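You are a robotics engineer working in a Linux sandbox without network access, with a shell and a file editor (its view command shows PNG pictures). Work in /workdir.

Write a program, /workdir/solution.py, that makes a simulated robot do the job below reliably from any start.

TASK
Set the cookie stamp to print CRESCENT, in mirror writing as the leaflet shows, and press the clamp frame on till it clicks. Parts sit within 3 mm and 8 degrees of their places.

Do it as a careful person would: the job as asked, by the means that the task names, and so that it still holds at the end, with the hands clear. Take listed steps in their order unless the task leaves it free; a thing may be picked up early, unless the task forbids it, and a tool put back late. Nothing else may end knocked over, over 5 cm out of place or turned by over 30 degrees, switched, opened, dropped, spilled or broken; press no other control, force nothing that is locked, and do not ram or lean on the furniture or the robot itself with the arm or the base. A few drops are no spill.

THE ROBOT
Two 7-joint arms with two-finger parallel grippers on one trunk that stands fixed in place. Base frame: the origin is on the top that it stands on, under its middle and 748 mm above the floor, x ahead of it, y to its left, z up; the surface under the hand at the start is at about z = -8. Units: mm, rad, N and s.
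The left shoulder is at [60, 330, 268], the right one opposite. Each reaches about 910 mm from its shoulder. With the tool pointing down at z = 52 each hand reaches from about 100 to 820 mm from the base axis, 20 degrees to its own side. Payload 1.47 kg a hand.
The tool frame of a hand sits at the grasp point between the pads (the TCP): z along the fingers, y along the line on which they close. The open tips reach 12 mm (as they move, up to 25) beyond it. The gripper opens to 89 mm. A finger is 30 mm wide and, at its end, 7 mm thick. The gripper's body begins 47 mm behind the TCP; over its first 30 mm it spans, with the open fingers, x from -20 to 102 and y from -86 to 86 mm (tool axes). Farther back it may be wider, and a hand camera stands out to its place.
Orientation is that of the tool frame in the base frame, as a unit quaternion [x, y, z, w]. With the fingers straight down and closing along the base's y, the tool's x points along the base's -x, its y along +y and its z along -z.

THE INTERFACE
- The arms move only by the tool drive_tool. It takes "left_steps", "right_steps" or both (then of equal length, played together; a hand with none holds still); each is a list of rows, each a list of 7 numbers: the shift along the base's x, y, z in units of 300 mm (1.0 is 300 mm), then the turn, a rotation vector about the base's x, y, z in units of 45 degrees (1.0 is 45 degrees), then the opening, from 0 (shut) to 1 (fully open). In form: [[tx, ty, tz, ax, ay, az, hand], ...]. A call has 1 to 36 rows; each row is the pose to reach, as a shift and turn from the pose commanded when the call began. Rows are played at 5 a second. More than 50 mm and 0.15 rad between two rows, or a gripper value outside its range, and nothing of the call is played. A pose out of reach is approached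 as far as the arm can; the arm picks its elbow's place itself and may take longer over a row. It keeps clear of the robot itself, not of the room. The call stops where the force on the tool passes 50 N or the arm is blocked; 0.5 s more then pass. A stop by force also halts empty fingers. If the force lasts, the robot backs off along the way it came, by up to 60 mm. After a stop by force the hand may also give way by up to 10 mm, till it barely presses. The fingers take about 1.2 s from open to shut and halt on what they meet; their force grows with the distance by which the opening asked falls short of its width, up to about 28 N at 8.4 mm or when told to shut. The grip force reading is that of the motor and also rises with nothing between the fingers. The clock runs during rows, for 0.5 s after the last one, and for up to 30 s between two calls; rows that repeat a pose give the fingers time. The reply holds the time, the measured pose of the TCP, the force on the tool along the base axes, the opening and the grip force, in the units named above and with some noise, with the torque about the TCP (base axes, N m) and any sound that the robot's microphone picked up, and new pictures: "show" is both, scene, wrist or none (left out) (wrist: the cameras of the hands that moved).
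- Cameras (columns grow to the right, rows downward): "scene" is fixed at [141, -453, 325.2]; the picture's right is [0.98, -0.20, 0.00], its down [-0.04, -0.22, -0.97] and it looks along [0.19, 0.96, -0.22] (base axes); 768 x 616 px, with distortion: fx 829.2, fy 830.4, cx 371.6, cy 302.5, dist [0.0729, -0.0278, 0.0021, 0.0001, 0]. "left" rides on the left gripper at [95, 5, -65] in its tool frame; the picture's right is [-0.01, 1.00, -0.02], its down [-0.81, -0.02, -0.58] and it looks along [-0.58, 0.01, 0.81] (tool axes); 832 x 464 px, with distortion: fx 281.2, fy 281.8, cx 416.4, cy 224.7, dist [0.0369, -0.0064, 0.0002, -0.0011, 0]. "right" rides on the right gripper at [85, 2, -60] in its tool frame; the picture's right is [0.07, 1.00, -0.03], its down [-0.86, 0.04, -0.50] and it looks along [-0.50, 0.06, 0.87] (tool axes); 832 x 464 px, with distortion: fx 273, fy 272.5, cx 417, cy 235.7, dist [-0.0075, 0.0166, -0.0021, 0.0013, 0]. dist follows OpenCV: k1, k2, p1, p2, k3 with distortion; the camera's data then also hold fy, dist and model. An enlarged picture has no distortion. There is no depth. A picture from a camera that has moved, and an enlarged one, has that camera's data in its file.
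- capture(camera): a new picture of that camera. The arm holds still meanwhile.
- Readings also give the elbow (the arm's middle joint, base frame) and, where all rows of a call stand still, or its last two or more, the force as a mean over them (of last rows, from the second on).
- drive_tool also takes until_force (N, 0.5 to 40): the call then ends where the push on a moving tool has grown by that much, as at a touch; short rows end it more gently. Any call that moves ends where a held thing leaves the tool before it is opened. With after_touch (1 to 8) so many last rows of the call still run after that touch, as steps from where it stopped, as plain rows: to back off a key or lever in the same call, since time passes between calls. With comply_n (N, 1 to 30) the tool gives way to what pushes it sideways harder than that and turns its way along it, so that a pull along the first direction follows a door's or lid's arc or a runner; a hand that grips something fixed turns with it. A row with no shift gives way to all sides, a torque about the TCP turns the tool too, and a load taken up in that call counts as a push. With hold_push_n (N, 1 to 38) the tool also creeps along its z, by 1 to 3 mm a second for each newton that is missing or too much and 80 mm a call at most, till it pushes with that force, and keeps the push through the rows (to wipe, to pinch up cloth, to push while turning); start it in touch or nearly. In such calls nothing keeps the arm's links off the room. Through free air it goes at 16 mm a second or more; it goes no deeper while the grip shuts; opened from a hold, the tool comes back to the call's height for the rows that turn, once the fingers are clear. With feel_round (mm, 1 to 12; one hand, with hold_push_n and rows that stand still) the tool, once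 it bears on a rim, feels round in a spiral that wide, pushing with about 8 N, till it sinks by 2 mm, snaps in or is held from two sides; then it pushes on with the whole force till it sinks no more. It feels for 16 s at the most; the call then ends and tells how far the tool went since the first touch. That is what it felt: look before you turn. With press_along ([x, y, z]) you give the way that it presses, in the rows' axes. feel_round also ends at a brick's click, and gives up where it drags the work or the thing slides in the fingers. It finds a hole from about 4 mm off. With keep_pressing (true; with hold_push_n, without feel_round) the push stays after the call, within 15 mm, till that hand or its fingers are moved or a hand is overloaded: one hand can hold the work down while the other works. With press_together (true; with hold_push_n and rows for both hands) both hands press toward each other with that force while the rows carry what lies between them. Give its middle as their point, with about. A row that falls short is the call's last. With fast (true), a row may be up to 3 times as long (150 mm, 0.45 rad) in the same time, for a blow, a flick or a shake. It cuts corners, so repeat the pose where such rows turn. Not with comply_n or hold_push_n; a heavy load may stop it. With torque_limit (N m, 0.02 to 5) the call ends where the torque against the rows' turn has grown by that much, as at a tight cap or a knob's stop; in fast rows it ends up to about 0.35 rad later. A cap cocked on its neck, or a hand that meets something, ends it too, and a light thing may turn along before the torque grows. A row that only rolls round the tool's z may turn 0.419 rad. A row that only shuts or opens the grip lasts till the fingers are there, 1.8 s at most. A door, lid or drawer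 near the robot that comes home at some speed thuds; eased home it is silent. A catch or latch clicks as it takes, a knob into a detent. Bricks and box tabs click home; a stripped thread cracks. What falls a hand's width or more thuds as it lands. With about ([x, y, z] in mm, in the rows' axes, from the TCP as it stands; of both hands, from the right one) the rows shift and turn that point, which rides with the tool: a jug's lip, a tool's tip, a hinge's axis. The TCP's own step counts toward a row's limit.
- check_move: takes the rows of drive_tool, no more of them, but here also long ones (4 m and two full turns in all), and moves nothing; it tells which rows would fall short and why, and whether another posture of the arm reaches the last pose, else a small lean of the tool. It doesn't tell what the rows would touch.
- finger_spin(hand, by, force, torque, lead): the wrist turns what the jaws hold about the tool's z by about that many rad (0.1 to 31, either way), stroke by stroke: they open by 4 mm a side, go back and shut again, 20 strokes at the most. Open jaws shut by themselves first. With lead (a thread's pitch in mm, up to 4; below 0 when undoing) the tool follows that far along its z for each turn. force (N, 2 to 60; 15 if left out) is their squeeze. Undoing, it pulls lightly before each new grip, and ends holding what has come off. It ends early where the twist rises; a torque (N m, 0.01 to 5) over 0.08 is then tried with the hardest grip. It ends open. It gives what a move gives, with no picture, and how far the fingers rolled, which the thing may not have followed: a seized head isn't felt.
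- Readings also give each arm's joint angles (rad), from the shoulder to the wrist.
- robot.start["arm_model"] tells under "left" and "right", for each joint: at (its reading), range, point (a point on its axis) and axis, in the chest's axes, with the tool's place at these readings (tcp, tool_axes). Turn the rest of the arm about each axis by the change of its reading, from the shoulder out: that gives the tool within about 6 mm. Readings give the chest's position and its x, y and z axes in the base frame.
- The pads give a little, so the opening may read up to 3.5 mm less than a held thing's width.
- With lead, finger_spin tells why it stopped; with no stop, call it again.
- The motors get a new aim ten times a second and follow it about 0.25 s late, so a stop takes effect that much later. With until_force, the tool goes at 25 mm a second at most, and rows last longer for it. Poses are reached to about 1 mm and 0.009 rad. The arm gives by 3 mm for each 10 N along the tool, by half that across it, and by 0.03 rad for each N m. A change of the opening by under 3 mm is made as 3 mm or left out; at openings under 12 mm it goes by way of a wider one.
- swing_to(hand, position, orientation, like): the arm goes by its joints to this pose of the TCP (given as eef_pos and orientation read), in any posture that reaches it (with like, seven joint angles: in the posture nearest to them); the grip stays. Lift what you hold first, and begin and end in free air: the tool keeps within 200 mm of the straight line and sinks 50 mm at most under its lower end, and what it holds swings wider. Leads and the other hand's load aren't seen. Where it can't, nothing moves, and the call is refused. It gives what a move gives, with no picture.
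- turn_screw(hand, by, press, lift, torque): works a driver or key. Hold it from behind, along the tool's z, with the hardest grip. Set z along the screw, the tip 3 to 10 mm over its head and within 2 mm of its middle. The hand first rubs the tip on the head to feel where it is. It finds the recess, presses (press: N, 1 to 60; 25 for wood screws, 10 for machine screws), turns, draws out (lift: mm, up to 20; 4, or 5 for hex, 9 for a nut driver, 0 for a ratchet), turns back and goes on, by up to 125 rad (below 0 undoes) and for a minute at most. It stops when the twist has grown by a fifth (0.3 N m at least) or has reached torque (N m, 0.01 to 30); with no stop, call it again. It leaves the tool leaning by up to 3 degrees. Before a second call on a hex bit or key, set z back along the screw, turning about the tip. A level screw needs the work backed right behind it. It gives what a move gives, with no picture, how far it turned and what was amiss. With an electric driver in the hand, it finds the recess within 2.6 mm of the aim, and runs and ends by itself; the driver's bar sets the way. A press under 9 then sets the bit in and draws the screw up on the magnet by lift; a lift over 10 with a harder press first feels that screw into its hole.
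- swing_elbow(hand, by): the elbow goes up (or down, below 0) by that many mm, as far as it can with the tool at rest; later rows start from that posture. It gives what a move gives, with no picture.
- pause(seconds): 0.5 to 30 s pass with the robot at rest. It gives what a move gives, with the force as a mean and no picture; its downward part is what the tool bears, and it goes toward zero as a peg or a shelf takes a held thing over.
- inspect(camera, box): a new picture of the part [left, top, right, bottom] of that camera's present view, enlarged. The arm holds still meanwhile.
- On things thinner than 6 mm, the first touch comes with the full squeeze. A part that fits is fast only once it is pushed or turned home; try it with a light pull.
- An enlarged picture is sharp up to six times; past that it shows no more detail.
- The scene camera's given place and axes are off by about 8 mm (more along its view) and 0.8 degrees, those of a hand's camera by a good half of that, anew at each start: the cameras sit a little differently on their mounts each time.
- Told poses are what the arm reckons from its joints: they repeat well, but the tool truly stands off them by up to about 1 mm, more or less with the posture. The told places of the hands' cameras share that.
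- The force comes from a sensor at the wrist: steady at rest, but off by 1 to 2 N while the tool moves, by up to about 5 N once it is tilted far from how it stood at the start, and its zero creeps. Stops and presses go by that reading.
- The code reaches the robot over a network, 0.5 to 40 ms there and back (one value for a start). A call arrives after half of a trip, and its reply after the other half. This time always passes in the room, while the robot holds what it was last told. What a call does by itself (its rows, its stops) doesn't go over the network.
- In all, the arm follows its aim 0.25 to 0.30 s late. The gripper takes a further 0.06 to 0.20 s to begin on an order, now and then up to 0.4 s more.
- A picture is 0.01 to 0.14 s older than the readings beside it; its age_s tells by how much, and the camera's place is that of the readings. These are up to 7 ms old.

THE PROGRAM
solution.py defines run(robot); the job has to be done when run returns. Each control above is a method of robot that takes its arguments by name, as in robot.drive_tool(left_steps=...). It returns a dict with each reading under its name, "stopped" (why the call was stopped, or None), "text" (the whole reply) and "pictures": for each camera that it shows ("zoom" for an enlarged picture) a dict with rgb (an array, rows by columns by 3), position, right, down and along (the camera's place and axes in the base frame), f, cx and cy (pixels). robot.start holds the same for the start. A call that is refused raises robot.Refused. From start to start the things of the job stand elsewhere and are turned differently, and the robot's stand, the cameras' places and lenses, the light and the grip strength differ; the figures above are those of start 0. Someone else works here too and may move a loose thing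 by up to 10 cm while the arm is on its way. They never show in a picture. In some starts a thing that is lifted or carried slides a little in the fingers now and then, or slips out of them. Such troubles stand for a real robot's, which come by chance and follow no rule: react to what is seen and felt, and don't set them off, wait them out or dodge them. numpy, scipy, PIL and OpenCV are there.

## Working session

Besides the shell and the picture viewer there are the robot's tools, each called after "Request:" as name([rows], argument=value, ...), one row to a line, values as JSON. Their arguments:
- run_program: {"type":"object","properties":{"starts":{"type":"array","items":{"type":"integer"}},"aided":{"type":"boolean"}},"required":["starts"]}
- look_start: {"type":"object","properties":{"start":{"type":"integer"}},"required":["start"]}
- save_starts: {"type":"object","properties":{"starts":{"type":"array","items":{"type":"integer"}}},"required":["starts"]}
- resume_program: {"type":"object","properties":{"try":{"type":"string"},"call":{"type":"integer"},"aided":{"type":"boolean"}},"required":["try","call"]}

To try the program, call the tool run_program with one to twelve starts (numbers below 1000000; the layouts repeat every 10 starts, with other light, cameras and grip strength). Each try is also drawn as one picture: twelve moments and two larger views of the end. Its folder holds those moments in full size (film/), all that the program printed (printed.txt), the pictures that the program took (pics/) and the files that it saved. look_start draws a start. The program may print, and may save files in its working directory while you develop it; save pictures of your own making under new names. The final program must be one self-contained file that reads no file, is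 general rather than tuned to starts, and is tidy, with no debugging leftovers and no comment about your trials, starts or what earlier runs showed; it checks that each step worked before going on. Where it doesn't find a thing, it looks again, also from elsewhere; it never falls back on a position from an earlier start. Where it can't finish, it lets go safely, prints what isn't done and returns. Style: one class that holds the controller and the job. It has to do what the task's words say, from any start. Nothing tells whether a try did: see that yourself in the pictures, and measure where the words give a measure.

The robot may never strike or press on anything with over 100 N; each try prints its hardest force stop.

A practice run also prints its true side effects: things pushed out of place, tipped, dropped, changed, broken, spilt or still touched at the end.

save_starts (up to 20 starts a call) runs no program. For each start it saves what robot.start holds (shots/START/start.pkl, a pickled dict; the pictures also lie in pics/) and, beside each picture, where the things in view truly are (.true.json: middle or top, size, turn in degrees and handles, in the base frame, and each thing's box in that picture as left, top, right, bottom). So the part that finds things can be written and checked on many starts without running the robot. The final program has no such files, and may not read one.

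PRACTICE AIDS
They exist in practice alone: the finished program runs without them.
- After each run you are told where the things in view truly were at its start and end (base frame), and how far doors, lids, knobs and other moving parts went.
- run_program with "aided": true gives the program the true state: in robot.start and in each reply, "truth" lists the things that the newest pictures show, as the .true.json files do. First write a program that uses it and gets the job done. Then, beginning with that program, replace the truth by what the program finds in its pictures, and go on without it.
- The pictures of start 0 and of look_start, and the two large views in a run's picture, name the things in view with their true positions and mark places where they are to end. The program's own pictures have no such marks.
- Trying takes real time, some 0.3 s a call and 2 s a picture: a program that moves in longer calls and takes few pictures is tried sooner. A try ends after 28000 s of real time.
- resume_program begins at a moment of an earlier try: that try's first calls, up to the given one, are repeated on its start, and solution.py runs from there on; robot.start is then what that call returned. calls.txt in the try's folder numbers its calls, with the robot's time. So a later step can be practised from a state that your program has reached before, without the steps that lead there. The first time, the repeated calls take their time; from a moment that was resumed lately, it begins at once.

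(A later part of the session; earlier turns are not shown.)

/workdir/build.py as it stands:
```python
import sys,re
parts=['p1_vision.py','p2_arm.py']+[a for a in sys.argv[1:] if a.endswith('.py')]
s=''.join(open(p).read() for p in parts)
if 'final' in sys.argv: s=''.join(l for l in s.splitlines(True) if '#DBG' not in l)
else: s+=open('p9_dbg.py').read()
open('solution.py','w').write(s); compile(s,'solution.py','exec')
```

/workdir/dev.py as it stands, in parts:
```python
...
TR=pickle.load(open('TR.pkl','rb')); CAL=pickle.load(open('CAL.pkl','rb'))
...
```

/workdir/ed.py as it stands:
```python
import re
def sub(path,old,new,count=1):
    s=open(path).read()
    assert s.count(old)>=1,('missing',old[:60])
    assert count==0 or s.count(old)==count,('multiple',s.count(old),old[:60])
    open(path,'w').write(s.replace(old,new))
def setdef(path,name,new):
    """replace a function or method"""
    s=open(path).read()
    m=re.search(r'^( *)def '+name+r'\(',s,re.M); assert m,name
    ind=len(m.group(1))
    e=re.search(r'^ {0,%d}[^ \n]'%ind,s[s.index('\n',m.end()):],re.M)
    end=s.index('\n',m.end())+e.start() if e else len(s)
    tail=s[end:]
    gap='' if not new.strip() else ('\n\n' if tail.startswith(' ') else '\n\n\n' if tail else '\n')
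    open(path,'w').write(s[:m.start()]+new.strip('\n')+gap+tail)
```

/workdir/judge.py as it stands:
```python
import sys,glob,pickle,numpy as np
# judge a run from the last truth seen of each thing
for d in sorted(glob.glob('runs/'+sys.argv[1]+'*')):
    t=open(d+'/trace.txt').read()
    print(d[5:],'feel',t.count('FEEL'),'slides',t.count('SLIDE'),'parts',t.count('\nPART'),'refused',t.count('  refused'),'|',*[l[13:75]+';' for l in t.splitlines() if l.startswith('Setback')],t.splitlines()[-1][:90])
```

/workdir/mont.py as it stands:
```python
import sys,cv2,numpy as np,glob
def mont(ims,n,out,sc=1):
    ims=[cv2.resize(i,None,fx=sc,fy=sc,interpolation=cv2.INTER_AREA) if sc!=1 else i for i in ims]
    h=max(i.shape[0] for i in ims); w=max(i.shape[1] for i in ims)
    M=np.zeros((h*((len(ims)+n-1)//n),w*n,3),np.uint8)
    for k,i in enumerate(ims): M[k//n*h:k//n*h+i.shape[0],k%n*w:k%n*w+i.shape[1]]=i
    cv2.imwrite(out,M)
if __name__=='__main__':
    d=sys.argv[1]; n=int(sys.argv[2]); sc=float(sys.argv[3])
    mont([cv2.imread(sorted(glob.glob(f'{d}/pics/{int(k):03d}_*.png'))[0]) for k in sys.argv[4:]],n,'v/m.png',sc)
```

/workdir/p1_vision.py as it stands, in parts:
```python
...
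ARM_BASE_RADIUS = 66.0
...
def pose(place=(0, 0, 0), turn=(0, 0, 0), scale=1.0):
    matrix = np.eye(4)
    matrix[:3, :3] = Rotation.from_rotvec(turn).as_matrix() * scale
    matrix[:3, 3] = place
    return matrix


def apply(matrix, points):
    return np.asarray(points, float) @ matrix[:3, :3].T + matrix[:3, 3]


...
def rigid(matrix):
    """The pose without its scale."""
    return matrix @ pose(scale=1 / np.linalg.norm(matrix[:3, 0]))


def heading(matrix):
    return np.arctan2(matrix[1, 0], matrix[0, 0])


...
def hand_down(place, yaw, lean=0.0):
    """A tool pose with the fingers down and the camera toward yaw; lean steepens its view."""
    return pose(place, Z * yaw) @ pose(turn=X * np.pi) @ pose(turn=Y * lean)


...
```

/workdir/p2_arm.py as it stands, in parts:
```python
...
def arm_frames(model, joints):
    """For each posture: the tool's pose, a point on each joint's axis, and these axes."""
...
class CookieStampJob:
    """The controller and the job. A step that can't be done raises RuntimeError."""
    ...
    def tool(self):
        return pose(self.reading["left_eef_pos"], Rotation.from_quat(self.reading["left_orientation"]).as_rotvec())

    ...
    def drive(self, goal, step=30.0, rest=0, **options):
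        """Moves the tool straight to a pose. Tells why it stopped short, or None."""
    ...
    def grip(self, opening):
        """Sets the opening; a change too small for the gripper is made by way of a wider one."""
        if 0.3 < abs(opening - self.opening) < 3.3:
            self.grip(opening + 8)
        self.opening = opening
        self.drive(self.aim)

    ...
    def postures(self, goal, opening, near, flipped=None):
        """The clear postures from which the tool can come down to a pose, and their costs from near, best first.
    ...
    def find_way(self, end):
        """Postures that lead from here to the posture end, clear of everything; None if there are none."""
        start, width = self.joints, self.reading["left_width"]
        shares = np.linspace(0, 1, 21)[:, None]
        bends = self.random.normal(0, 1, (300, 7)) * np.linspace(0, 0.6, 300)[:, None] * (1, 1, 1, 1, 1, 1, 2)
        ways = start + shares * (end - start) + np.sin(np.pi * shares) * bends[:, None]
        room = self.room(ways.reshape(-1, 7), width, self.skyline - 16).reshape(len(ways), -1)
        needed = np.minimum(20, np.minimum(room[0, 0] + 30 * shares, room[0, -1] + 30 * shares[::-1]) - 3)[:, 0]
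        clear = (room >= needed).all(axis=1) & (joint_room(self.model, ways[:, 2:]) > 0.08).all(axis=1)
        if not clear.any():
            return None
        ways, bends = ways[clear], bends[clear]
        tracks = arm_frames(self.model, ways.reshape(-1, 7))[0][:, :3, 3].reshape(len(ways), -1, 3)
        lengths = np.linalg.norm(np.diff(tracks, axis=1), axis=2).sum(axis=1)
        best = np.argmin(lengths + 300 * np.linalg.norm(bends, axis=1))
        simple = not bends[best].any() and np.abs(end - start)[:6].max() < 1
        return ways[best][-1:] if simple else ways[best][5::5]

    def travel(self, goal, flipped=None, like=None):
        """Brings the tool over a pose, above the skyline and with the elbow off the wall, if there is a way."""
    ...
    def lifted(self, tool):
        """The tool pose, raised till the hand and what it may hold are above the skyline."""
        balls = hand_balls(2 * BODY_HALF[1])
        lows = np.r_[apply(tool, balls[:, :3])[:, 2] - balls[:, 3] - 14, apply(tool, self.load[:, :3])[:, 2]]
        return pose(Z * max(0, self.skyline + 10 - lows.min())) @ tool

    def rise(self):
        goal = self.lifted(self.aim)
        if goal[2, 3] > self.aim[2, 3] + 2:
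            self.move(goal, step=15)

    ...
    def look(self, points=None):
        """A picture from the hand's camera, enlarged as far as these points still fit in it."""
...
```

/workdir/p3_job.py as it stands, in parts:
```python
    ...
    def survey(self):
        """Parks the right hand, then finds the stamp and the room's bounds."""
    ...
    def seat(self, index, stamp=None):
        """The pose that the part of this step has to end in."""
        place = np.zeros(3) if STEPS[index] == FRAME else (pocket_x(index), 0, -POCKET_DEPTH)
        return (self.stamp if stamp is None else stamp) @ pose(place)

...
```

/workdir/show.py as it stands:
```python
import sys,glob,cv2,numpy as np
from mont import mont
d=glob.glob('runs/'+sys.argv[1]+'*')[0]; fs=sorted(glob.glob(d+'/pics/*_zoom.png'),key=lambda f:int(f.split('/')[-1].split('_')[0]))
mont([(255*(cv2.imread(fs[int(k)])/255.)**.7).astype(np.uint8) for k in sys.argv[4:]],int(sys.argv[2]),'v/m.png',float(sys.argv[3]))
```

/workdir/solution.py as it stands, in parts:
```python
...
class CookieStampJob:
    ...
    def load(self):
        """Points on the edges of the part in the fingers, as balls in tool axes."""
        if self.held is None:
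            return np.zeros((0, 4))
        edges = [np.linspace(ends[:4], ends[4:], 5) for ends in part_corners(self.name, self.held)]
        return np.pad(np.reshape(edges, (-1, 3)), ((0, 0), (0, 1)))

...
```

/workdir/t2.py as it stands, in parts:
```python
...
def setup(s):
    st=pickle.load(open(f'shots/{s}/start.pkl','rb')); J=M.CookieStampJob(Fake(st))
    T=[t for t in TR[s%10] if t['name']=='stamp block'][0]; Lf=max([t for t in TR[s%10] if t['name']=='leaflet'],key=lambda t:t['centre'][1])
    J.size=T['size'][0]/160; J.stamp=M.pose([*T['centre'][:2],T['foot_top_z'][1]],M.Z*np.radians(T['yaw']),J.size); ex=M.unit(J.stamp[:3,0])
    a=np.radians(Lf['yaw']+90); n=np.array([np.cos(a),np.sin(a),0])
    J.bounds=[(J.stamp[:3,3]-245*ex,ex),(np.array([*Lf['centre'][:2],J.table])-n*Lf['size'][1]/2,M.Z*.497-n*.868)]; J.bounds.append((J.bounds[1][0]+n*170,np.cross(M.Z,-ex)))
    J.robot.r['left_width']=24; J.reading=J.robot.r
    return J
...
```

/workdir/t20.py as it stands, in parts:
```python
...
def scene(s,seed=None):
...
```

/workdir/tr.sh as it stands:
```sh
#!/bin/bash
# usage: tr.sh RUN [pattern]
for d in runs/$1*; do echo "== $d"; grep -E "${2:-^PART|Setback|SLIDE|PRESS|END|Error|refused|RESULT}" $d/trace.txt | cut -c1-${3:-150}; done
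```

```bash
cd /workdir && python3 judge.py 018 | cut -c1-420; grep -B14 -A14 -m1 "passed its limit" runs/018_start420/trace.txt | cut -c1-230; echo; tail -42 runs/018_start407/trace.txt | grep -v swing | cut -c1-170; ./tr.sh 018 "END|PRESS" | grep -v ==
```

```text
018_start407 feel 1 slides 3 parts 14 refused 6 | frame: stopped in row 6 (left hand): the held thing left the t; RESULT 9 t 550.5
018_start417 feel 5 slides 0 parts 12 refused 4 | RESULT 9 t 504.6
018_start420 feel 6 slides 0 parts 14 refused 0 | N: stopped (left hand): the force on the tool passed its limit; RESULT 9 t 493.6
018_start421 feel 1 slides 1 parts 10 refused 0 | RESULT 9 t 389.5
018_start422 feel 2 slides 0 parts 11 refused 0 | RESULT 9 t 425.2
018_start423 feel 5 slides 0 parts 11 refused 0 | RESULT 9 t 427.9
018_start425 feel 4 slides 0 parts 11 refused 0 | RESULT 9 t 451.9
018_start426 feel 2 slides 0 parts 11 refused 0 | RESULT 9 t 415.8
    pic 47 sight_pocket
  stamp [-0.41  0.22 -0.   -0.05 -0.    0.11] 0.84
    286.7 drive [286.5 388.2 104.4] err [ 0.1 -0.3  0. ] F [-0.4, -0.4, -0.1] w 15.2  
    288.9 drive [286.3 388.5  75.4] err [-0.1  0.   0.3] F [-0.2, -0.1, 0.2] w 15.2  
    290.8 drive [286.3 388.9  70.3] err [-0.1  0.4  7.2] F [-0.5, -0.2, 0.9] w 15.2 stopped in row 7 (left hand): the force on the tool changed by as much as was asked 
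  LOWER [-0.12  0.41  4.75 -4.15 -1.54 -4.1 ]
    293.2 drive [286.3 388.6  64.6] err [ 0.  -0.3 -5.7] F [-0.5, -0.8, 1.0] w 15.2 stopped in row 4 (left hand): it sank and bears again, or is held from two sides {'the left tool went since the first touch': [-0.2, -0.3, -5.4]}
  FEEL [-0.14  0.   -0.93 -2.78 -0.08 -4.1 ]
    294.4 drive [286.3 388.6  64.6] err [0. 0. 0.] F [-0.3, -0.7, 0.3] w 24.0  
    295.5 drive [286.8 389.1 104.4] err [0.5 0.5 0.1] F [-0.4, -0.8, 0.5] w 24.0  
    pic 48 shows_seated
  check [('E', array([-0.07,  1.01, -0.03]))]
PART N [342.12 465.48  -5.31] to [352.21 408.41  -5.31] cost 2.5 grasp [ 6.   -0.   36.19] 3.14 24.2 [ 0.1  -0.36 -0.59  2.74 -0.3   0.73 -2.54]
    300.6 drive [286.7 389.  104.3] err [ 0.4  0.4 -0. ] F [-0.5, -0.7, 0.4] w 24.0  
    302.0 swing [ 0.89  0.01 -1.16  2.6  -2.24 -0.72 -2.67] off 0.39 [305.3 318.9  85.1] err [-40.   88.5 -34. ] F [-0.9, -0.1, 1.3] w 24.4 stopped (left hand): the force on the tool passed its limit at 50 N (the readings are from
Setback with N: stopped (left hand): the force on the tool passed its limit at 50 N (the readings are from after the stop); the commanded pose is now the measured one
    pic 49 set_part
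    304.3 drive [305.4 319.2  85. ] err [ 0.1  0.3 -0.1] F [-0.9, -0.6, 0.7] w 24.0  {'stops so far': '1, the hardest at 50 N'}
    305.2 drive [305.2 319.5 107.3] err [-0.1  0.6 -0.1] F [-0.4, -0.6, -0.1] w 24.0  {'stops so far': '1, the hardest at 50 N'}
PART N [342.12 465.48  -5.31] to [352.21 408.41  -5.31] cost 2.5 grasp [ 6.   -0.   36.19] 3.14 24.2 [ 0.13 -0.36 -0.62  2.74 -0.31  0.73 -2.52]
    308.5 drive [305.2 319.3 107.2] err [-0.1  0.4 -0.2] F [-0.2, -0.6, -0.1] w 24.0  {'stops so far': '1, the hardest at 50 N'}
    310.1 swing [ 1.09 -0.02 -1.45  2.76 -2.06 -0.73 -2.21] off 0.08 [323.8 219.1 113.1] err [ 0.1 -0.4  0.2] F [-0.3, -0.2, 0.0] w 24.0  {'stops so far': '1, the hardest at 50 N'}
    311.5 swing [ 0.75 -0.19 -1.13  2.88 -1.53 -0.47 -2.14] off 0.05 [402.4 243.8 128.9] err [ 0.   0.1 -0.1] F [-0.2, -0.3, 0.0] w 24.0  {'stops so far': '1, the hardest at 50 N'}
    312.9 swing [ 0.43 -0.3  -0.86  2.86 -0.94  0.04 -2.27] off 0.04 [437.1 393.3 111.5] err [-0.   0.6 -0.1] F [-0.3, -0.7, 0.4] w 24.0  {'stops so far': '1, the hardest at 50 N'}
    314.4 swing [ 0.13 -0.36 -0.62  2.74 -0.31  0.73 -2.52] off 0.01 [346.1 469.4 104. ] err [-0.  -0.5 -0.3] F [-0.5, -0.5, 0.0] w 24.0  {'stops so far': '1, the hardest at 50 N'}
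    pic 50 take
    sees [('T', 338.0, 523.0), ('N', 342.0, 466.0)]
  seen [ 0.1   0.09  0.01 -0.   -0.    0.01] 0.97
    317.4 drive [345.8 470.4  52.5] err [-0.4  0.3 -0.4] F [-0.8, -0.7, 0.1] w 24.0  {'stops so far': '1, the hardest at 50 N'}

    501.7 drive [154.9 143.6 156.1] err [-0.1  0.1 -0.3] F [0.3, 0.2, -0.3] w 52.8  
    pic 85 take
    sees [('L', 284.0, 128.0), ('A', 300.0, 213.0)]
    sees frame [146.74  46.97  -8.89] [0.98, 0.98]
  seen [ 0.08  0.62 -0.37 -0.   -0.    0.  ] 0.51
    509.5 drive [140.5  67.4  38.8] err [0.2 0.2 0. ] F [0.1, 0.2, 0.0] w 52.8  
    511.7 drive [140.   67.2  16.9] err [-0.3  0.   0.1] F [0.1, 0.0, 0.0] w 52.8  
    pic 86 take
  before [146.63  46.95  -8.88]
  close  [146.28  47.01  -9.32] 0.59
    514.5 drive [140.1  67.   17.2] err [-0.2 -0.2  0.4] F [0.5, 0.5, 0.0] w 43.3  
    516.3 drive [140.1  66.9 105. ] err [-0.2 -0.3  0. ] F [0.0, 0.2, -0.7] w 43.3  
    pic 87 bring
  in hand [ 0.16  0.11 -0.45  0.84  4.28 -2.42] [np.float64(0.91), np.float64(0.9), np.float64(0.9)]
    520.5 drive [225.  251.3 104.2] err [-0.4 -0.4 -0.2] F [0.5, 0.2, -0.8] w 43.3  
    522.1 drive [225.6 251.6  86. ] err [ 0.2 -0.1 -0. ] F [0.2, 0.1, -0.6] w 43.3  
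    527.3 drive [225.3 251.5  64.3] err [-0.1 -0.2  4.2] F [0.0, 0.0, 1.3] w 43.3 stopped in row 24 (left hand): the force on the tool changed by as much as was asked 
  LOWER [-0.08 -0.16  1.67 -2.83  1.17 -5.  ]
    528.5 drive [225.3 251.5  64.3] err [0. 0. 0.] F [0.1, -0.1, 0.0] w 52.4  
    529.7 drive [225.3 251.5 105.1] err [0.  0.  0.1] F [0.0, -0.1, -0.3] w 52.4  
    pic 88 shows_seated
  END False [-0.06 -0.4   1.68 -5.85 -1.19 -2.84] 0.95
  check [('frame', array([-0.06, -0.4 , -0.  ]))]
    540.9 drive [221.6 230.9  62. ] err [-0.3 -0.2 -0.1] F [0.1, 0.2, -0.2] w 52.4  
    542.6 drive [221.6 230.9  62.1] err [-0.3 -0.2  0. ] F [0.0, 0.3, 0.1] w 43.5  
    545.4 drive [222.4 230.8  59. ] err [ 0.5 -0.3 -3.1] F [-8.6, 6.2, 37.0] w 43.3  {'heard': 'snap'}
  PRESS True
    547.0 drive [222.5 230.9  59.2] err [0.1 0.1 0.2] F [0.2, -0.2, 0.0] w 52.4  
    548.4 drive [222.  231.4  95.7] err [-0.4  0.6 -9.4] F [0.0, 0.1, -0.5] w 52.4  
The stamp is set to CRESCENT and the frame has clicked on.
    549.5 drive [222.  231.4  95.8] err [-0.4  0.6 -9.3] F [-0.2, 0.3, -0.1] w 52.4  
    550.5 drive [222.  230.5 156.4] err [-0.4 -0.3 -8.7] F [0.0, 0.1, -0.1] w 52.4  
RESULT 9 t 550.5
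  END False [-0.06 -0.4   1.68 -5.85 -1.19 -2.84] 0.95
  PRESS True
  END False [-0.58  0.23  1.36  5.28 -5.51  2.99] 0.85
  PRESS True
  END False [-0.14  0.38  1.16  4.88 -2.93 -1.35] 0.96
  PRESS True
  END False [  0.13  -0.81  -0.07 -16.65  -2.43  -2.89] 0.68
  PRESS True
  END False [-0.02 -0.15  0.72 -6.68  0.83 -0.91] 0.96
  PRESS True
  END False [ 0.04  0.2   0.58 -7.92  1.    3.68] 0.73
  PRESS True
  END False [ 0.17 -0.07  0.85 -0.02 -0.46 -1.78] 0.75
  PRESS True
  END False [ 0.02  0.49  0.33 -5.37 -4.18  2.35] 0.89
  PRESS True
```

```bash
cd /workdir && grep -A36 -m1 "PART frame" runs/018_start407/trace.txt | cut -c1-200; python3 show.py 018_start407 2 0.8 76 77 78 79; python3 - <<'E'
import pickle,numpy as np
L=pickle.load(open('runs/018_start420/log.pkl','rb'))
import solution as M
print(L[48]['joints'],L[49]['joints'])
L=pickle.load(open('runs/018_start407/log.pkl','rb'))
for i in range(74,82): print(i,L[i]['tag'],[(t['centre'],t['yaw']) for t in L[i]['truth'] if 'frame' in t['name']])
E
```

```text
PART frame [151.56  44.44  -8.11] to [221.85 231.09  36.39] cost 4.0 grasp [-21.08   0.    25.7 ] 0.0 52.2 [-0.58 -0.32  1.64  2.39 -2.68 -0.78  2.59]
    471.8 drive [256.  317.  156.4] err [-0.   0.3  0. ] F [0.5, 0.0, -0.1] w 51.9  
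    473.0 swing [-0.51 -0.6   0.58  2.71 -2.72 -0.77  2.46] off 0.01 [266.2 275.1 148.5] err [-0.1 -0.2 -0. ] F [0.2, -0.1, 0.0] w 51.9  
    474.2 swing [-0.53 -0.5   0.93  2.6  -2.71 -0.78  2.5 ] off 0.04 [258.7 211.9 132.2] err [-0.   0.  -0.3] F [0.4, 0.2, 0.0] w 51.9  
    475.3 swing [-0.56 -0.41  1.28  2.5  -2.69 -0.78  2.54] off 0.07 [220.6 136.  114. ] err [ 0.1 -0.7 -0.5] F [0.0, 0.0, -0.1] w 51.9  
    476.4 swing [-0.58 -0.32  1.64  2.39 -2.68 -0.79  2.58] off 0.10 [145.2  64.4 105.2] err [-0.4 -0.3  0.3] F [0.0, 0.4, -0.1] w 51.9  
    pic 78 take
    sees [('L', 284.0, 128.0)]
    sees frame [148.1   43.97  -9.03] [0.98, 0.98]
  seen [-3.46 -0.44 -0.9  -0.   -0.    0.  ] 0.74
    479.8 drive [142.4  65.   38.7] err [0.3 0.7 0.1] F [0.2, -0.1, -0.1] w 51.9  
    482.0 drive [141.8  64.8  16.1] err [-0.3  0.5 -0.5] F [0.0, -0.1, -0.3] w 51.9  
    pic 79 take
  before [148.09  44.    -9.01]
  close  [147.8   43.91  -9.18] 0.57
    485.0 drive [141.9  64.7  16.4] err [-0.2  0.4 -0.2] F [-0.4, 0.2, -0.1] w 43.3  
    486.5 drive [142.1  63.7  90.3] err [  0.   -0.6 -14.7] F [0.2, 0.2, -0.1] w 16.8 stopped in row 6 (left hand): the held thing left the tool 
Setback with frame: stopped in row 6 (left hand): the held thing left the tool; the commanded pose is now the measured one
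    pic 80 set_part
    488.7 drive [142.2  63.8  90.1] err [ 0.1  0.1 -0.2] F [0.1, 0.2, -0.4] w 0.0  
    490.5 drive [142.2  63.8  90.1] err [ 0.1  0.1 -0.2] F [0.2, 0.1, -0.4] w 52.8  
    491.3 drive [142.2  64.5 104.8] err [ 0.1  0.8 -0.2] F [0.2, 0.2, -0.2] w 52.8  
    492.5 swing [-0.33 -0.42  1.25  2.49 -2.58 -0.82  2.26] off 0.06 [161.   90.7 121.5] err [ 0.2 -0.1  0.6] F [0.0, -0.1, -0.1] w 52.8  
    493.6 swing [-0.13 -0.45  0.93  2.58 -2.58 -0.83  2.03] off 0.05 [168.6 113.8 136.2] err [-0.5  0.3 -0.3] F [0.1, 0.1, -0.4] w 52.8  
    494.8 swing [ 0.08 -0.48  0.6   2.67 -2.58 -0.84  1.81] off 0.04 [167.1 130.8 148.8] err [ 0.2 -0.6  0.2] F [0.4, 0.5, -0.1] w 52.8  
    495.9 swing [ 0.29 -0.51  0.28  2.75 -2.58 -0.85  1.58] off 0.05 [154.7 143.6 156. ] err [-0.3  0.1 -0.4] F [0.2, 0.3, -0.2] w 52.8  
    pic 81 seek
    sees [('A', 299.0, 212.0)]
    sees frame [147.35  46.64  -9.13] [0.69, 0.69]
    pic 82 seek
    sees [('L', 283.0, 127.0)]
    pic 83 seek
    sees []
    pic 84 seek
    sees [('L', 282.0, 128.0)]
    sees frame [146.55  46.33  -8.51] [1.0]
PART frame [146.55  46.33  -8.51] to [221.85 231.09  36.39] cost 4.0 grasp [-21.08   0.    25.7 ] 0.0 52.2 [-0.53 -0.33  1.6   2.4  -2.67 -0.79  2.6 ]
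[ 1.43  0.35 -1.91  2.55 -2.65 -0.77 -2.38] [ 1.17  0.21 -1.55  2.57 -2.48 -0.75 -2.49]
74 seek [([148.0, 44.0, -1.0], -74.0)]
75 seek [([148.0, 44.0, -1.0], -74.0)]
76 seek [([148.0, 44.0, -1.0], -74.0)]
77 seek [([148.0, 44.0, -1.0], -74.0)]
78 take [([148.0, 44.0, -1.0], -74.0)]
79 take [([148.0, 44.0, -1.0], -74.0)]
80 set_part [([146.0, 47.0, -1.0], -73.0)]
81 seek [([146.0, 47.0, -1.0], -73.0)]
```

View /workdir/v/m.png

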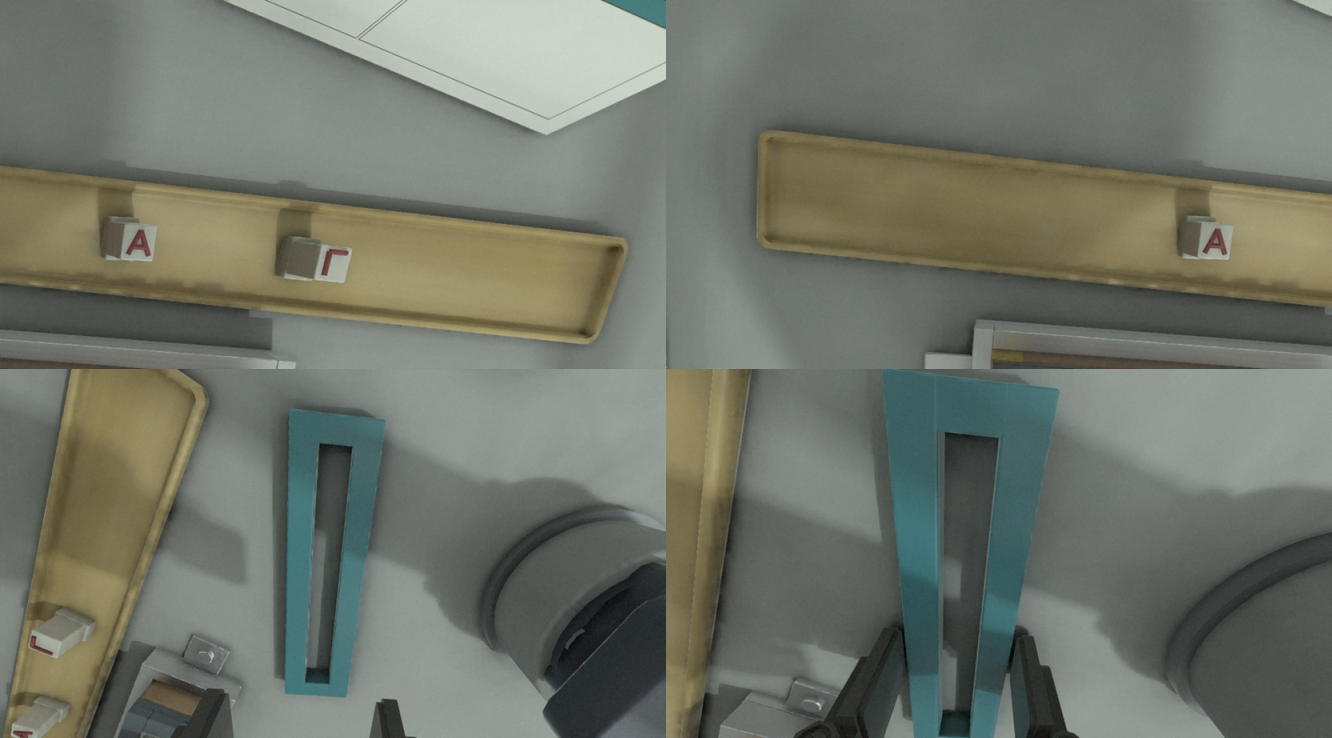

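```bash
cd /workdir && python3 - <<'E'
from ed import *
sub('p2_arm.py','''        ways = start + shares * (end - start) + np.sin(np.pi * shares) * bends[:, None]
        room = self.room(ways.reshape(-1, 7), width, self.skyline - 16).reshape(len(ways), -1)
''','''        arch = np.interp(shares, shares[::5, 0], (0, 0.75, 1, 0.75, 0))
        ways = start + shares * (end - start) + arch * bends[:, None]
        room = self.room(ways.reshape(-1, 7), width, self.skyline - 9).reshape(len(ways), -1)
''')
sub('p2_arm.py','self.skyline + 10 - lows.min()','self.skyline + 16 - lows.min()')
sub('p2_arm.py','balls[:, 3] - 14, apply','balls[:, 3] - 12, apply')
E
python3 build.py p3_job.py; cat t2.py | head -40; python3 - <<'E'
import pickle,numpy as np,solution as M
from t2 import *
L=pickle.load(open('runs/018_start420/log.pkl','rb'))
J=setup(0); J.stamp=L[48]['stamp']; J.size=L[48]['size']; J.bounds=L[48]['bounds']
a=L[48]['joints']; b=np.array([0.89,.01,-1.16,2.6,-2.24,-.72,-2.67])
q=np.linspace(a,b,6); print(J.skyline, M.arm_frames(J.model,q)[0][:,:3,3], J.room(q,24,J.skyline), J.room(q,24,-99), M.arm_frames(J.model,L[49]['joints'])[0][:,:3,3],J.room(L[49]['joints'],24,J.skyline))
for s in range(10):
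    J=setup(s); p,n=J.bounds[0]; yaw=np.arctan2(n[0],-n[1]); R=M.pose(turn=-M.Z*yaw)
    print(s,'room yaw',np.degrees(yaw).round(1),'wall',(-p@n).round(),'stamp',M.apply(R,J.stamp[:3,3]).round(),np.degrees(M.heading(J.stamp)-yaw).round(),*[(t['name'][-5:],M.apply(R,t['centre'])[:2].round()) for t in TR[s] if t['name'] in('letter tray','clamp frame')])
E
```

```text
from dev import *
import solution as M, time
class Fake:
    class Refused(Exception): pass
    def __init__(s,st): s.start=st; s.r=dict(st)
    def swing_to(s,hand,position,orientation,like):
        s.r=dict(s.r,left_eef_pos=position,left_orientation=orientation); s.r['left_joint angles']=like; return s.r
def setup(s):
    st=pickle.load(open(f'shots/{s}/start.pkl','rb')); J=M.CookieStampJob(Fake(st))
    T=[t for t in TR[s%10] if t['name']=='stamp block'][0]; Lf=max([t for t in TR[s%10] if t['name']=='leaflet'],key=lambda t:t['centre'][1])
    J.size=T['size'][0]/160; J.stamp=M.pose([*T['centre'][:2],T['foot_top_z'][1]],M.Z*np.radians(T['yaw']),J.size); ex=M.unit(J.stamp[:3,0])
    a=np.radians(Lf['yaw']+90); n=np.array([np.cos(a),np.sin(a),0])
    J.bounds=[(J.stamp[:3,3]-245*ex,ex),(np.array([*Lf['centre'][:2],J.table])-n*Lf['size'][1]/2,M.Z*.497-n*.868)]; J.bounds.append((J.bounds[1][0]+n*170,np.cross(M.Z,-ex)))
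    J.robot.r['left_width']=24; J.reading=J.robot.r
    return J
if __name__=='__main__':
  for s in range(10):
    J=setup(s); t0=time.time()
    print('start',s,'room at start',J.room(J.joints,88,-99).round())
    for i in (0,7):
        for yaw in (np.pi,0):
            g=M.rigid(J.stamp)@M.hand_down((M.pocket_x(i)*J.size-7,0,35),yaw)
            q,c=J.postures(g,24,J.joints,True); qr,cr=J.postures(g,24,J.joints,False)
            if s in(1,7,9): print('  place',i,round(yaw),q[:1],J.room(q[:1],24,-99).round() if len(q) else None,'R ok' if len(qr) else '')
    out=[]
    for t in TR[s]:
        if t['name'].startswith('letter') and t['name'][7] in 'cresnt' and t['name'].endswith('block'):
            o=t['name'][7]+':'
            for yaw in (np.pi,0):
                g=M.pose([*t['centre'][:2],t['foot_top_z'][1]],M.Z*np.radians(t['yaw']))@M.hand_down((-7,0,15),yaw)
                q,c=J.postures(g,24,J.joints)
                o+=('F' if (q[:,5]<0).any() else '')+('R' if (q[:,5]>0).any() else '')+'/'
            out.append(o[:-1])
    print('  ',*out,round(time.time()-t0,1))
55.62720178099372 [[287.08 389.41 104.37]
 [295.01 357.24  91.7 ]
 [304.87 324.05  86.84]
 [316.69 291.2   89.97]
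 [330.09 259.93 100.83]
 [344.34 231.28 118.72]] [24.03  9.8   3.34  4.91 14.35 31.01] [60.37 66.35 75.16 86.27 90.83 83.05] [[305.47 319.12  85.41]] [1.93]
0 room yaw 3.0 wall 584.0 stamp [307. 339.  37.] -90.0 ('frame', array([237., 206.])) (' tray', array([373., 302.]))
1 room yaw 0.0 wall 596.0 stamp [294. 351.  31.] -90.0 ('frame', array([224., 122.])) (' tray', array([425., 254.]))
2 room yaw 1.0 wall 609.0 stamp [279. 364.  34.] -90.0 ('frame', array([177., 126.])) (' tray', array([368., 315.]))
3 room yaw 6.0 wall 584.0 stamp [304. 339.  35.] -90.0 ('frame', array([260., 135.])) (' tray', array([426., 312.]))
4 room yaw 11.0 wall 611.0 stamp [300. 366.  30.] -90.0 ('frame', array([170., 118.])) (' tray', array([378., 320.]))
5 room yaw 4.0 wall 586.0 stamp [271. 341.  34.] -90.0 ('frame', array([241.,  97.])) (' tray', array([399., 275.]))
6 room yaw 4.0 wall 583.0 stamp [289. 338.  32.] -90.0 ('frame', array([225., 154.])) (' tray', array([366., 313.]))
7 room yaw -10.0 wall 511.0 stamp [179. 266.  38.] -90.0 ('frame', array([138.,  69.])) (' tray', array([258., 239.]))
8 room yaw 0.0 wall 584.0 stamp [278. 339.  32.] -90.0 ('frame', array([251., 127.])) (' tray', array([381., 304.]))
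9 room yaw 12.0 wall 615.0 stamp [272. 370.  30.] -90.0 ('frame', array([279., 146.])) (' tray', array([388., 314.]))
```

```bash
cd /workdir && cat > t35.py <<'E'
import os; os.environ['OMP_NUM_THREADS']='1'
from t20 import *
M.ARM_BASE_RADIUS=float(sys.argv[1])
for y in (230,280,330,380,430):
    out=[]
    for x in (160,175,190,205,220):
        J=scene(1); T=M.pose((x,y,0),M.Z*np.radians((y-330)/9))@M.pose(-J.stamp[:3,3]*(1,1,0))
        J.stamp=T@J.stamp; J.bounds=[(M.apply(T,p),T[:3,:3]@n) for p,n in J.bounds]
        o=''
        for i in range(8):
            o+='.abB'[sum(k*bool(len(J.postures(M.rigid(J.seat(i))@M.hand_down((-7,0,35),yaw),28,J.joints)[0])) for k,yaw in((1,np.pi),(2,0)))]
        out.append(o)
    print(y,*out,flush=True)
E
python3 t35.py 66 > v/o1.txt & python3 t35.py 48 > v/o2.txt; wait; cat v/o1.txt; echo; cat v/o2.txt
```

```text
230 BBBBB... BBBBBB.. BBBBBBBB BBBBBBBB BBBBBBBB
280 B....... BBB..... BBBB.... BBBBBBBB BBBBBBBB
330 ........ .......B B.....BB BBBBBBBB BBBBBBBB
380 ......BB .....BBB ...BBBBB BBBBBBBB BBBBBBBB
430 ..BBBBBB .BBBBBBB BBBBBBBB BBBBBBBB BBBBBBBB

230 BBBBBBB. BBBBBBBB BBBBBBBB BBBBBBBB BBBBBBBB
280 BBB..... BBBBB..B BBBBBBBB BBBBBBBB BBBBBBBB
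330 B......B BB...BBB BBBBBBBB BBBBBBBB BBBBBBBB
380 ....BBBB ..BBBBBB BBBBBBBB BBBBBBBB BBBBBBBB
430 BBBBBBBB BBBBBBBB BBBBBBBB BBBBBBBB BBBBBBBB
```

```bash
cd /workdir && cat > x_base.py <<'E'


def run(robot):
    global ARM_BASE_RADIUS
    J = CookieStampJob(robot); J.survey(); J.grip(24); ARM_BASE_RADIUS = 25
    for yaw in (np.pi / 2, -np.pi / 2):
        for x in (200, 190, 180, 170, 160):
            goal = hand_down((x, 330, 60), yaw)
            try:
                ok = J.travel(goal)
                print("TEST", x, round(yaw, 1), ok, ok and J.drive(goal, step=3, until_force=5), J.joints, J.tool[:3, 3])
                if ok: J.look()
            except Exception as e: print("TEST", x, e)
    J.rise(); print("RESULT")
E
python3 build.py p3_job.py x_base.py
```

```text
(no output)
```

Request:
run_program(starts=[1], aided=true)

```text
start 1: the program ran to its end; ended at 89 s after 92 calls; force stops 0; side effects: none; picture: runs/019_start1/film.png
truly, at the start (base frame, mm): letter c block middle [437.0, 236.0, 7.0], turned 21.0 degrees; letter r block middle [433.0, 137.0, 7.0], turned 136.0 degrees; letter e block middle [438.0, 432.0, 7.0], turned -177.0 degrees; letter s block middle [426.0, 399.0, 7.0], turned -156.0 degrees; letter c block middle [407.0, 72.0, 7.0], turned 177.0 degrees; letter e block middle [417.0, 371.0, 7.0], turned 70.0 degrees; letter n block middle [436.0, 305.0, 7.0], turned -66.0 degrees; letter t block middle [415.0, 112.0, 7.0], turned 30.0 degrees; clamp frame middle [224.0, 122.0, -3.0], turned -68.0 degrees; letter l block middle [424.0, 191.0, 7.0], turned 90.0 degrees; star die middle [346.0, 5.0, 6.0], turned -105.0 degrees; letter tray middle [425.0, 254.0, -4.0], turned -90.0 degrees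; letter a block middle [425.0, 274.0, 7.0], turned -87.0 degrees; leaflet middle [600.0, 365.0, 119.0], turned -96.0 degrees; stamp block middle [294.0, 351.0, 14.0], turned -90.0 degrees; crescent die middle [334.0, -159.0, 6.0], turned -60.0 degrees
truly, at the end (base frame, mm): letter c block middle [437.0, 236.0, 7.0], turned 21.0 degrees; letter r block middle [433.0, 137.0, 7.0], turned 136.0 degrees; letter e block middle [438.0, 432.0, 7.0], turned -177.0 degrees; letter s block middle [426.0, 399.0, 7.0], turned -156.0 degrees; letter c block middle [407.0, 72.0, 7.0], turned 177.0 degrees; letter e block middle [417.0, 371.0, 7.0], turned 70.0 degrees; letter n block middle [436.0, 305.0, 7.0], turned -66.0 degrees; letter t block middle [415.0, 112.0, 7.0], turned 30.0 degrees; clamp frame middle [224.0, 122.0, -3.0], turned -68.0 degrees; stamp block middle [294.0, 351.0, 14.0], turned -90.0 degrees; letter a block middle [425.0, 274.0, 7.0], turned -87.0 degrees; letter tray middle [425.0, 254.0, -4.0], turned -90.0 degrees; letter l block middle [424.0, 191.0, 7.0], turned 90.0 degrees; leaflet middle [600.0, 365.0, 119.0], turned -96.0 degrees; press barrel middle [270.0, -317.0, 41.0], turned -101.0 degrees; ribbon die middle [375.0, -236.0, 6.0], turned -123.0 degrees
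RESULT
```

```bash
cd /workdir && python3 build.py p3_job.py; ./tr.sh 019 "TEST|refused|no way" 230
```

```text
== runs/019_start1
TEST 200 1.6 True None [-0.65 -0.3   0.5   2.88 -2.86 -0.55 -1.99] [199.6 330.1  60.2]
  refused [-0.6  -0.51  0.4   2.88 -2.86 -0.75 -2.02] [190. 330. 102.] it found no way there; nothing moved
  no way to [-0.6  -0.51  0.4   2.88 -2.86 -0.75 -2.02] False
  refused [-0.57 -0.5   0.38  2.88 -2.88 -0.75 -2.  ] [190. 330. 102.] it found no way there; nothing moved
  no way to [-0.57 -0.5   0.38  2.88 -2.88 -0.75 -2.  ] False
  refused [-0.56 -0.5   0.38  2.88 -2.88 -0.75 -1.99] [190. 330. 102.] it found no way there; nothing moved
  no way to [-0.56 -0.5   0.38  2.88 -2.88 -0.75 -1.99] False
  refused [-0.66 -0.52  0.44  2.88 -2.83 -0.76 -2.07] [190. 330. 102.] it found no way there; nothing moved
  no way to [-0.66 -0.52  0.44  2.88 -2.83 -0.76 -2.07] False
  refused [-0.53 -0.49  0.36  2.88 -2.89 -0.74 -1.97] [190. 330. 102.] it found no way there; nothing moved
  no way to [-0.53 -0.49  0.36  2.88 -2.89 -0.74 -1.97] False
  refused [-0.74 -0.54  0.49  2.89 -2.79 -0.77 -2.14] [190. 330. 102.] it found no way there; nothing moved
  no way to [-0.74 -0.54  0.49  2.89 -2.79 -0.77 -2.14] False
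  refused [-1.03 -0.66  0.66  2.92 -2.62 -0.85 -2.42] [190. 330. 102.] it found no way there; nothing moved
  no way to [-1.03 -0.66  0.66  2.92 -2.62 -0.85 -2.42] False
TEST 190 1.6 False False [-0.62 -0.46  0.43  2.85 -2.86 -0.74 -2.01] [199.8 330.  102. ]
  refused [-0.53 -0.54  0.34  2.91 -2.89 -0.76 -1.99] [180. 330. 102.] it found no way there; nothing moved
  no way to [-0.53 -0.54  0.34  2.91 -2.89 -0.76 -1.99] False
  refused [-0.53 -0.54  0.34  2.91 -2.89 -0.76 -1.98] [180. 330. 102.] it found no way there; nothing moved
  no way to [-0.53 -0.54  0.34  2.91 -2.89 -0.76 -1.98] False
  refused [-0.56 -0.54  0.36  2.91 -2.88 -0.76 -2.01] [180. 330. 102.] it found no way there; nothing moved
  no way to [-0.56 -0.54  0.36  2.91 -2.88 -0.76 -2.01] False
  refused [-0.58 -0.55  0.37  2.91 -2.86 -0.77 -2.03] [180. 330. 102.] it found no way there; nothing moved
  no way to [-0.58 -0.55  0.37  2.91 -2.86 -0.77 -2.03] False
  refused [-0.63 -0.56  0.4   2.91 -2.84 -0.77 -2.07] [180. 330. 102.] it found no way there; nothing moved
  no way to [-0.63 -0.56  0.4   2.91 -2.84 -0.77 -2.07] False
  refused [-0.7  -0.58  0.45  2.92 -2.8  -0.79 -2.14] [180. 330. 102.] it found no way there; nothing moved
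  no way to [-0.7  -0.58  0.45  2.92 -2.8  -0.79 -2.14] False
  refused [ 0.67 -0.57 -0.43  2.92  2.82 -0.78 -1.03] [180. 330. 102.] it found no way there; nothing moved
  no way to [ 0.67 -0.57 -0.43  2.92  2.82 -0.78 -1.03] False
TEST 180 1.6 False False [ 0.15 -0.39 -0.32  2.97  1.6  -0.27 -1.38] [335.9 491.3 103.5]
  refused [ 0.53 -0.59 -0.32  2.94  2.89 -0.78 -1.13] [170. 330. 102.] it found no way there; nothing moved
  no way to [ 0.53 -0.59 -0.32  2.94  2.89 -0.78 -1.13] False
  refused [ 0.55 -0.59 -0.33  2.94  2.88 -0.78 -1.12] [170. 330. 102.] it found no way there; nothing moved
  no way to [ 0.55 -0.59 -0.33  2.94  2.88 -0.78 -1.12] False
  refused [ 0.61 -0.6  -0.37  2.95  2.85 -0.79 -1.06] [170. 330. 102.] it found no way there; nothing moved
  no way to [ 0.61 -0.6  -0.37  2.95  2.85 -0.79 -1.06] False
  refused [ 0.66 -0.62 -0.4   2.95  2.82 -0.8  -1.02] [170. 330. 102.] it found no way there; nothing moved
  no way to [ 0.66 -0.62 -0.4   2.95  2.82 -0.8  -1.02] False
  refused [-0.55 -0.59  0.34  2.94 -2.88 -0.78 -2.03] [170. 330. 102.] it found no way there; nothing moved
  no way to [-0.55 -0.59  0.34  2.94 -2.88 -0.78 -2.03] False
TEST 170 1.6 False False [-0.28 -0.26  0.14  2.98 -1.62 -0.56 -1.59] [333.2 178.2 119.1]
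TEST 160 1.6 False False [-0.28 -0.26  0.14  2.98 -1.62 -0.56 -1.59] [333.2 178.2 119.1]
  refused [-0.7  -0.48  0.48  2.85 -2.82 -0.75  1.07] [200. 330. 102.] it found no way there; nothing moved
  no way to [-0.7  -0.48  0.48  2.85 -2.82 -0.75  1.07] False
  refused [-0.79 -0.51  0.54  2.86 -2.77 -0.77  0.99] [200. 330. 102.] it found no way there; nothing moved
  no way to [-0.79 -0.51  0.54  2.86 -2.77 -0.77  0.99] False
TEST 200 -1.6 True None [-0.65 -0.3   0.49  2.89 -2.86 -0.54  1.15] [199.8 329.8  59.4]
  refused [-0.59 -0.5   0.4   2.88 -2.86 -0.75  1.13] [190. 330. 102.] it found no way there; nothing moved
  no way to [-0.59 -0.5   0.4   2.88 -2.86 -0.75  1.13] False
  refused [-0.57 -0.5   0.38  2.88 -2.88 -0.75  1.15] [190. 330. 102.] it found no way there; nothing moved
  no way to [-0.57 -0.5   0.38  2.88 -2.88 -0.75  1.15] False
  refused [-0.65 -0.52  0.44  2.88 -2.83 -0.76  1.08] [190. 330. 102.] it found no way there; nothing moved
  no way to [-0.65 -0.52  0.44  2.88 -2.83 -0.76  1.08] False
  refused [-0.54 -0.49  0.36  2.88 -2.89 -0.75  1.17] [190. 330. 102.] it found no way there; nothing moved
  no way to [-0.54 -0.49  0.36  2.88 -2.89 -0.75  1.17] False
  refused [-0.69 -0.53  0.46  2.89 -2.81 -0.77  1.04] [190. 330. 102.] it found no way there; nothing moved
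  no way to [-0.69 -0.53  0.46  2.89 -2.81 -0.77  1.04] False
  refused [-0.72 -0.54  0.48  2.89 -2.8  -0.77  1.02] [190. 330. 102.] it found no way there; nothing moved
  no way to [-0.72 -0.54  0.48  2.89 -2.8  -0.77  1.02] False
  refused [-1.06 -0.68  0.68  2.92 -2.59 -0.86  0.69] [190. 330. 102.] it found no way there; nothing moved
  no way to [-1.06 -0.68  0.68  2.92 -2.59 -0.86  0.69] False
TEST 190 -1.6 False False [-0.62 -0.47  0.43  2.85 -2.85 -0.74  1.12] [199.8 329.8 101.7]
  refused [-0.55 -0.54  0.36  2.91 -2.88 -0.76  1.13] [180. 330. 102.] it found no way there; nothing moved
  no way to [-0.55 -0.54  0.36  2.91 -2.88 -0.76  1.13] False
  refused [-0.52 -0.53  0.33  2.91 -2.9  -0.76  1.16] [180. 330. 102.] it found no way there; nothing moved
  no way to [-0.52 -0.53  0.33  2.91 -2.9  -0.76  1.16] False
  refused [-0.51 -0.53  0.33  2.91 -2.9  -0.76  1.17] [180. 330. 102.] it found no way there; nothing moved
  no way to [-0.51 -0.53  0.33  2.91 -2.9  -0.76  1.17] False
  refused [-0.59 -0.55  0.38  2.91 -2.86 -0.77  1.1 ] [180. 330. 102.] it found no way there; nothing moved
  no way to [-0.59 -0.55  0.38  2.91 -2.86 -0.77  1.1 ] False
  refused [-0.68 -0.57  0.43  2.92 -2.81 -0.78  1.02] [180. 330. 102.] it found no way there; nothing moved
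  no way to [-0.68 -0.57  0.43  2.92 -2.81 -0.78  1.02] False
  refused [-0.75 -0.59  0.48  2.92 -2.77 -0.8   0.96] [180. 330. 102.] it found no way there; nothing moved
  no way to [-0.75 -0.59  0.48  2.92 -2.77 -0.8   0.96] False
  refused [ 0.54 -0.54 -0.35  2.91  2.89 -0.76  2.  ] [180. 330. 102.] it found no way there; nothing moved
  no way to [ 0.54 -0.54 -0.35  2.91  2.89 -0.76  2.  ] False
TEST 180 -1.6 False False [ 0.19 -0.48  0.17  2.9   1.45 -0.39  1.67] [436.7 374.1 221. ]
  refused [ 0.51 -0.58 -0.31  2.94  2.9  -0.78  1.99] [170. 330. 102.] it found no way there; nothing moved
  no way to [ 0.51 -0.58 -0.31  2.94  2.9  -0.78  1.99] False
  refused [ 0.67 -0.62 -0.4   2.95  2.82 -0.8   2.13] [170. 330. 102.] it found no way there; nothing moved
  no way to [ 0.67 -0.62 -0.4   2.95  2.82 -0.8   2.13] False
TEST 170 -1.6 False False [ 0.41 -0.56 -0.18  2.93  2.55 -0.67  1.89] [238.3 392.  113.2]
TEST 160 -1.6 False False [ 0.41 -0.56 -0.18  2.93  2.55 -0.67  1.89] [238.3 392.  113.2]
```

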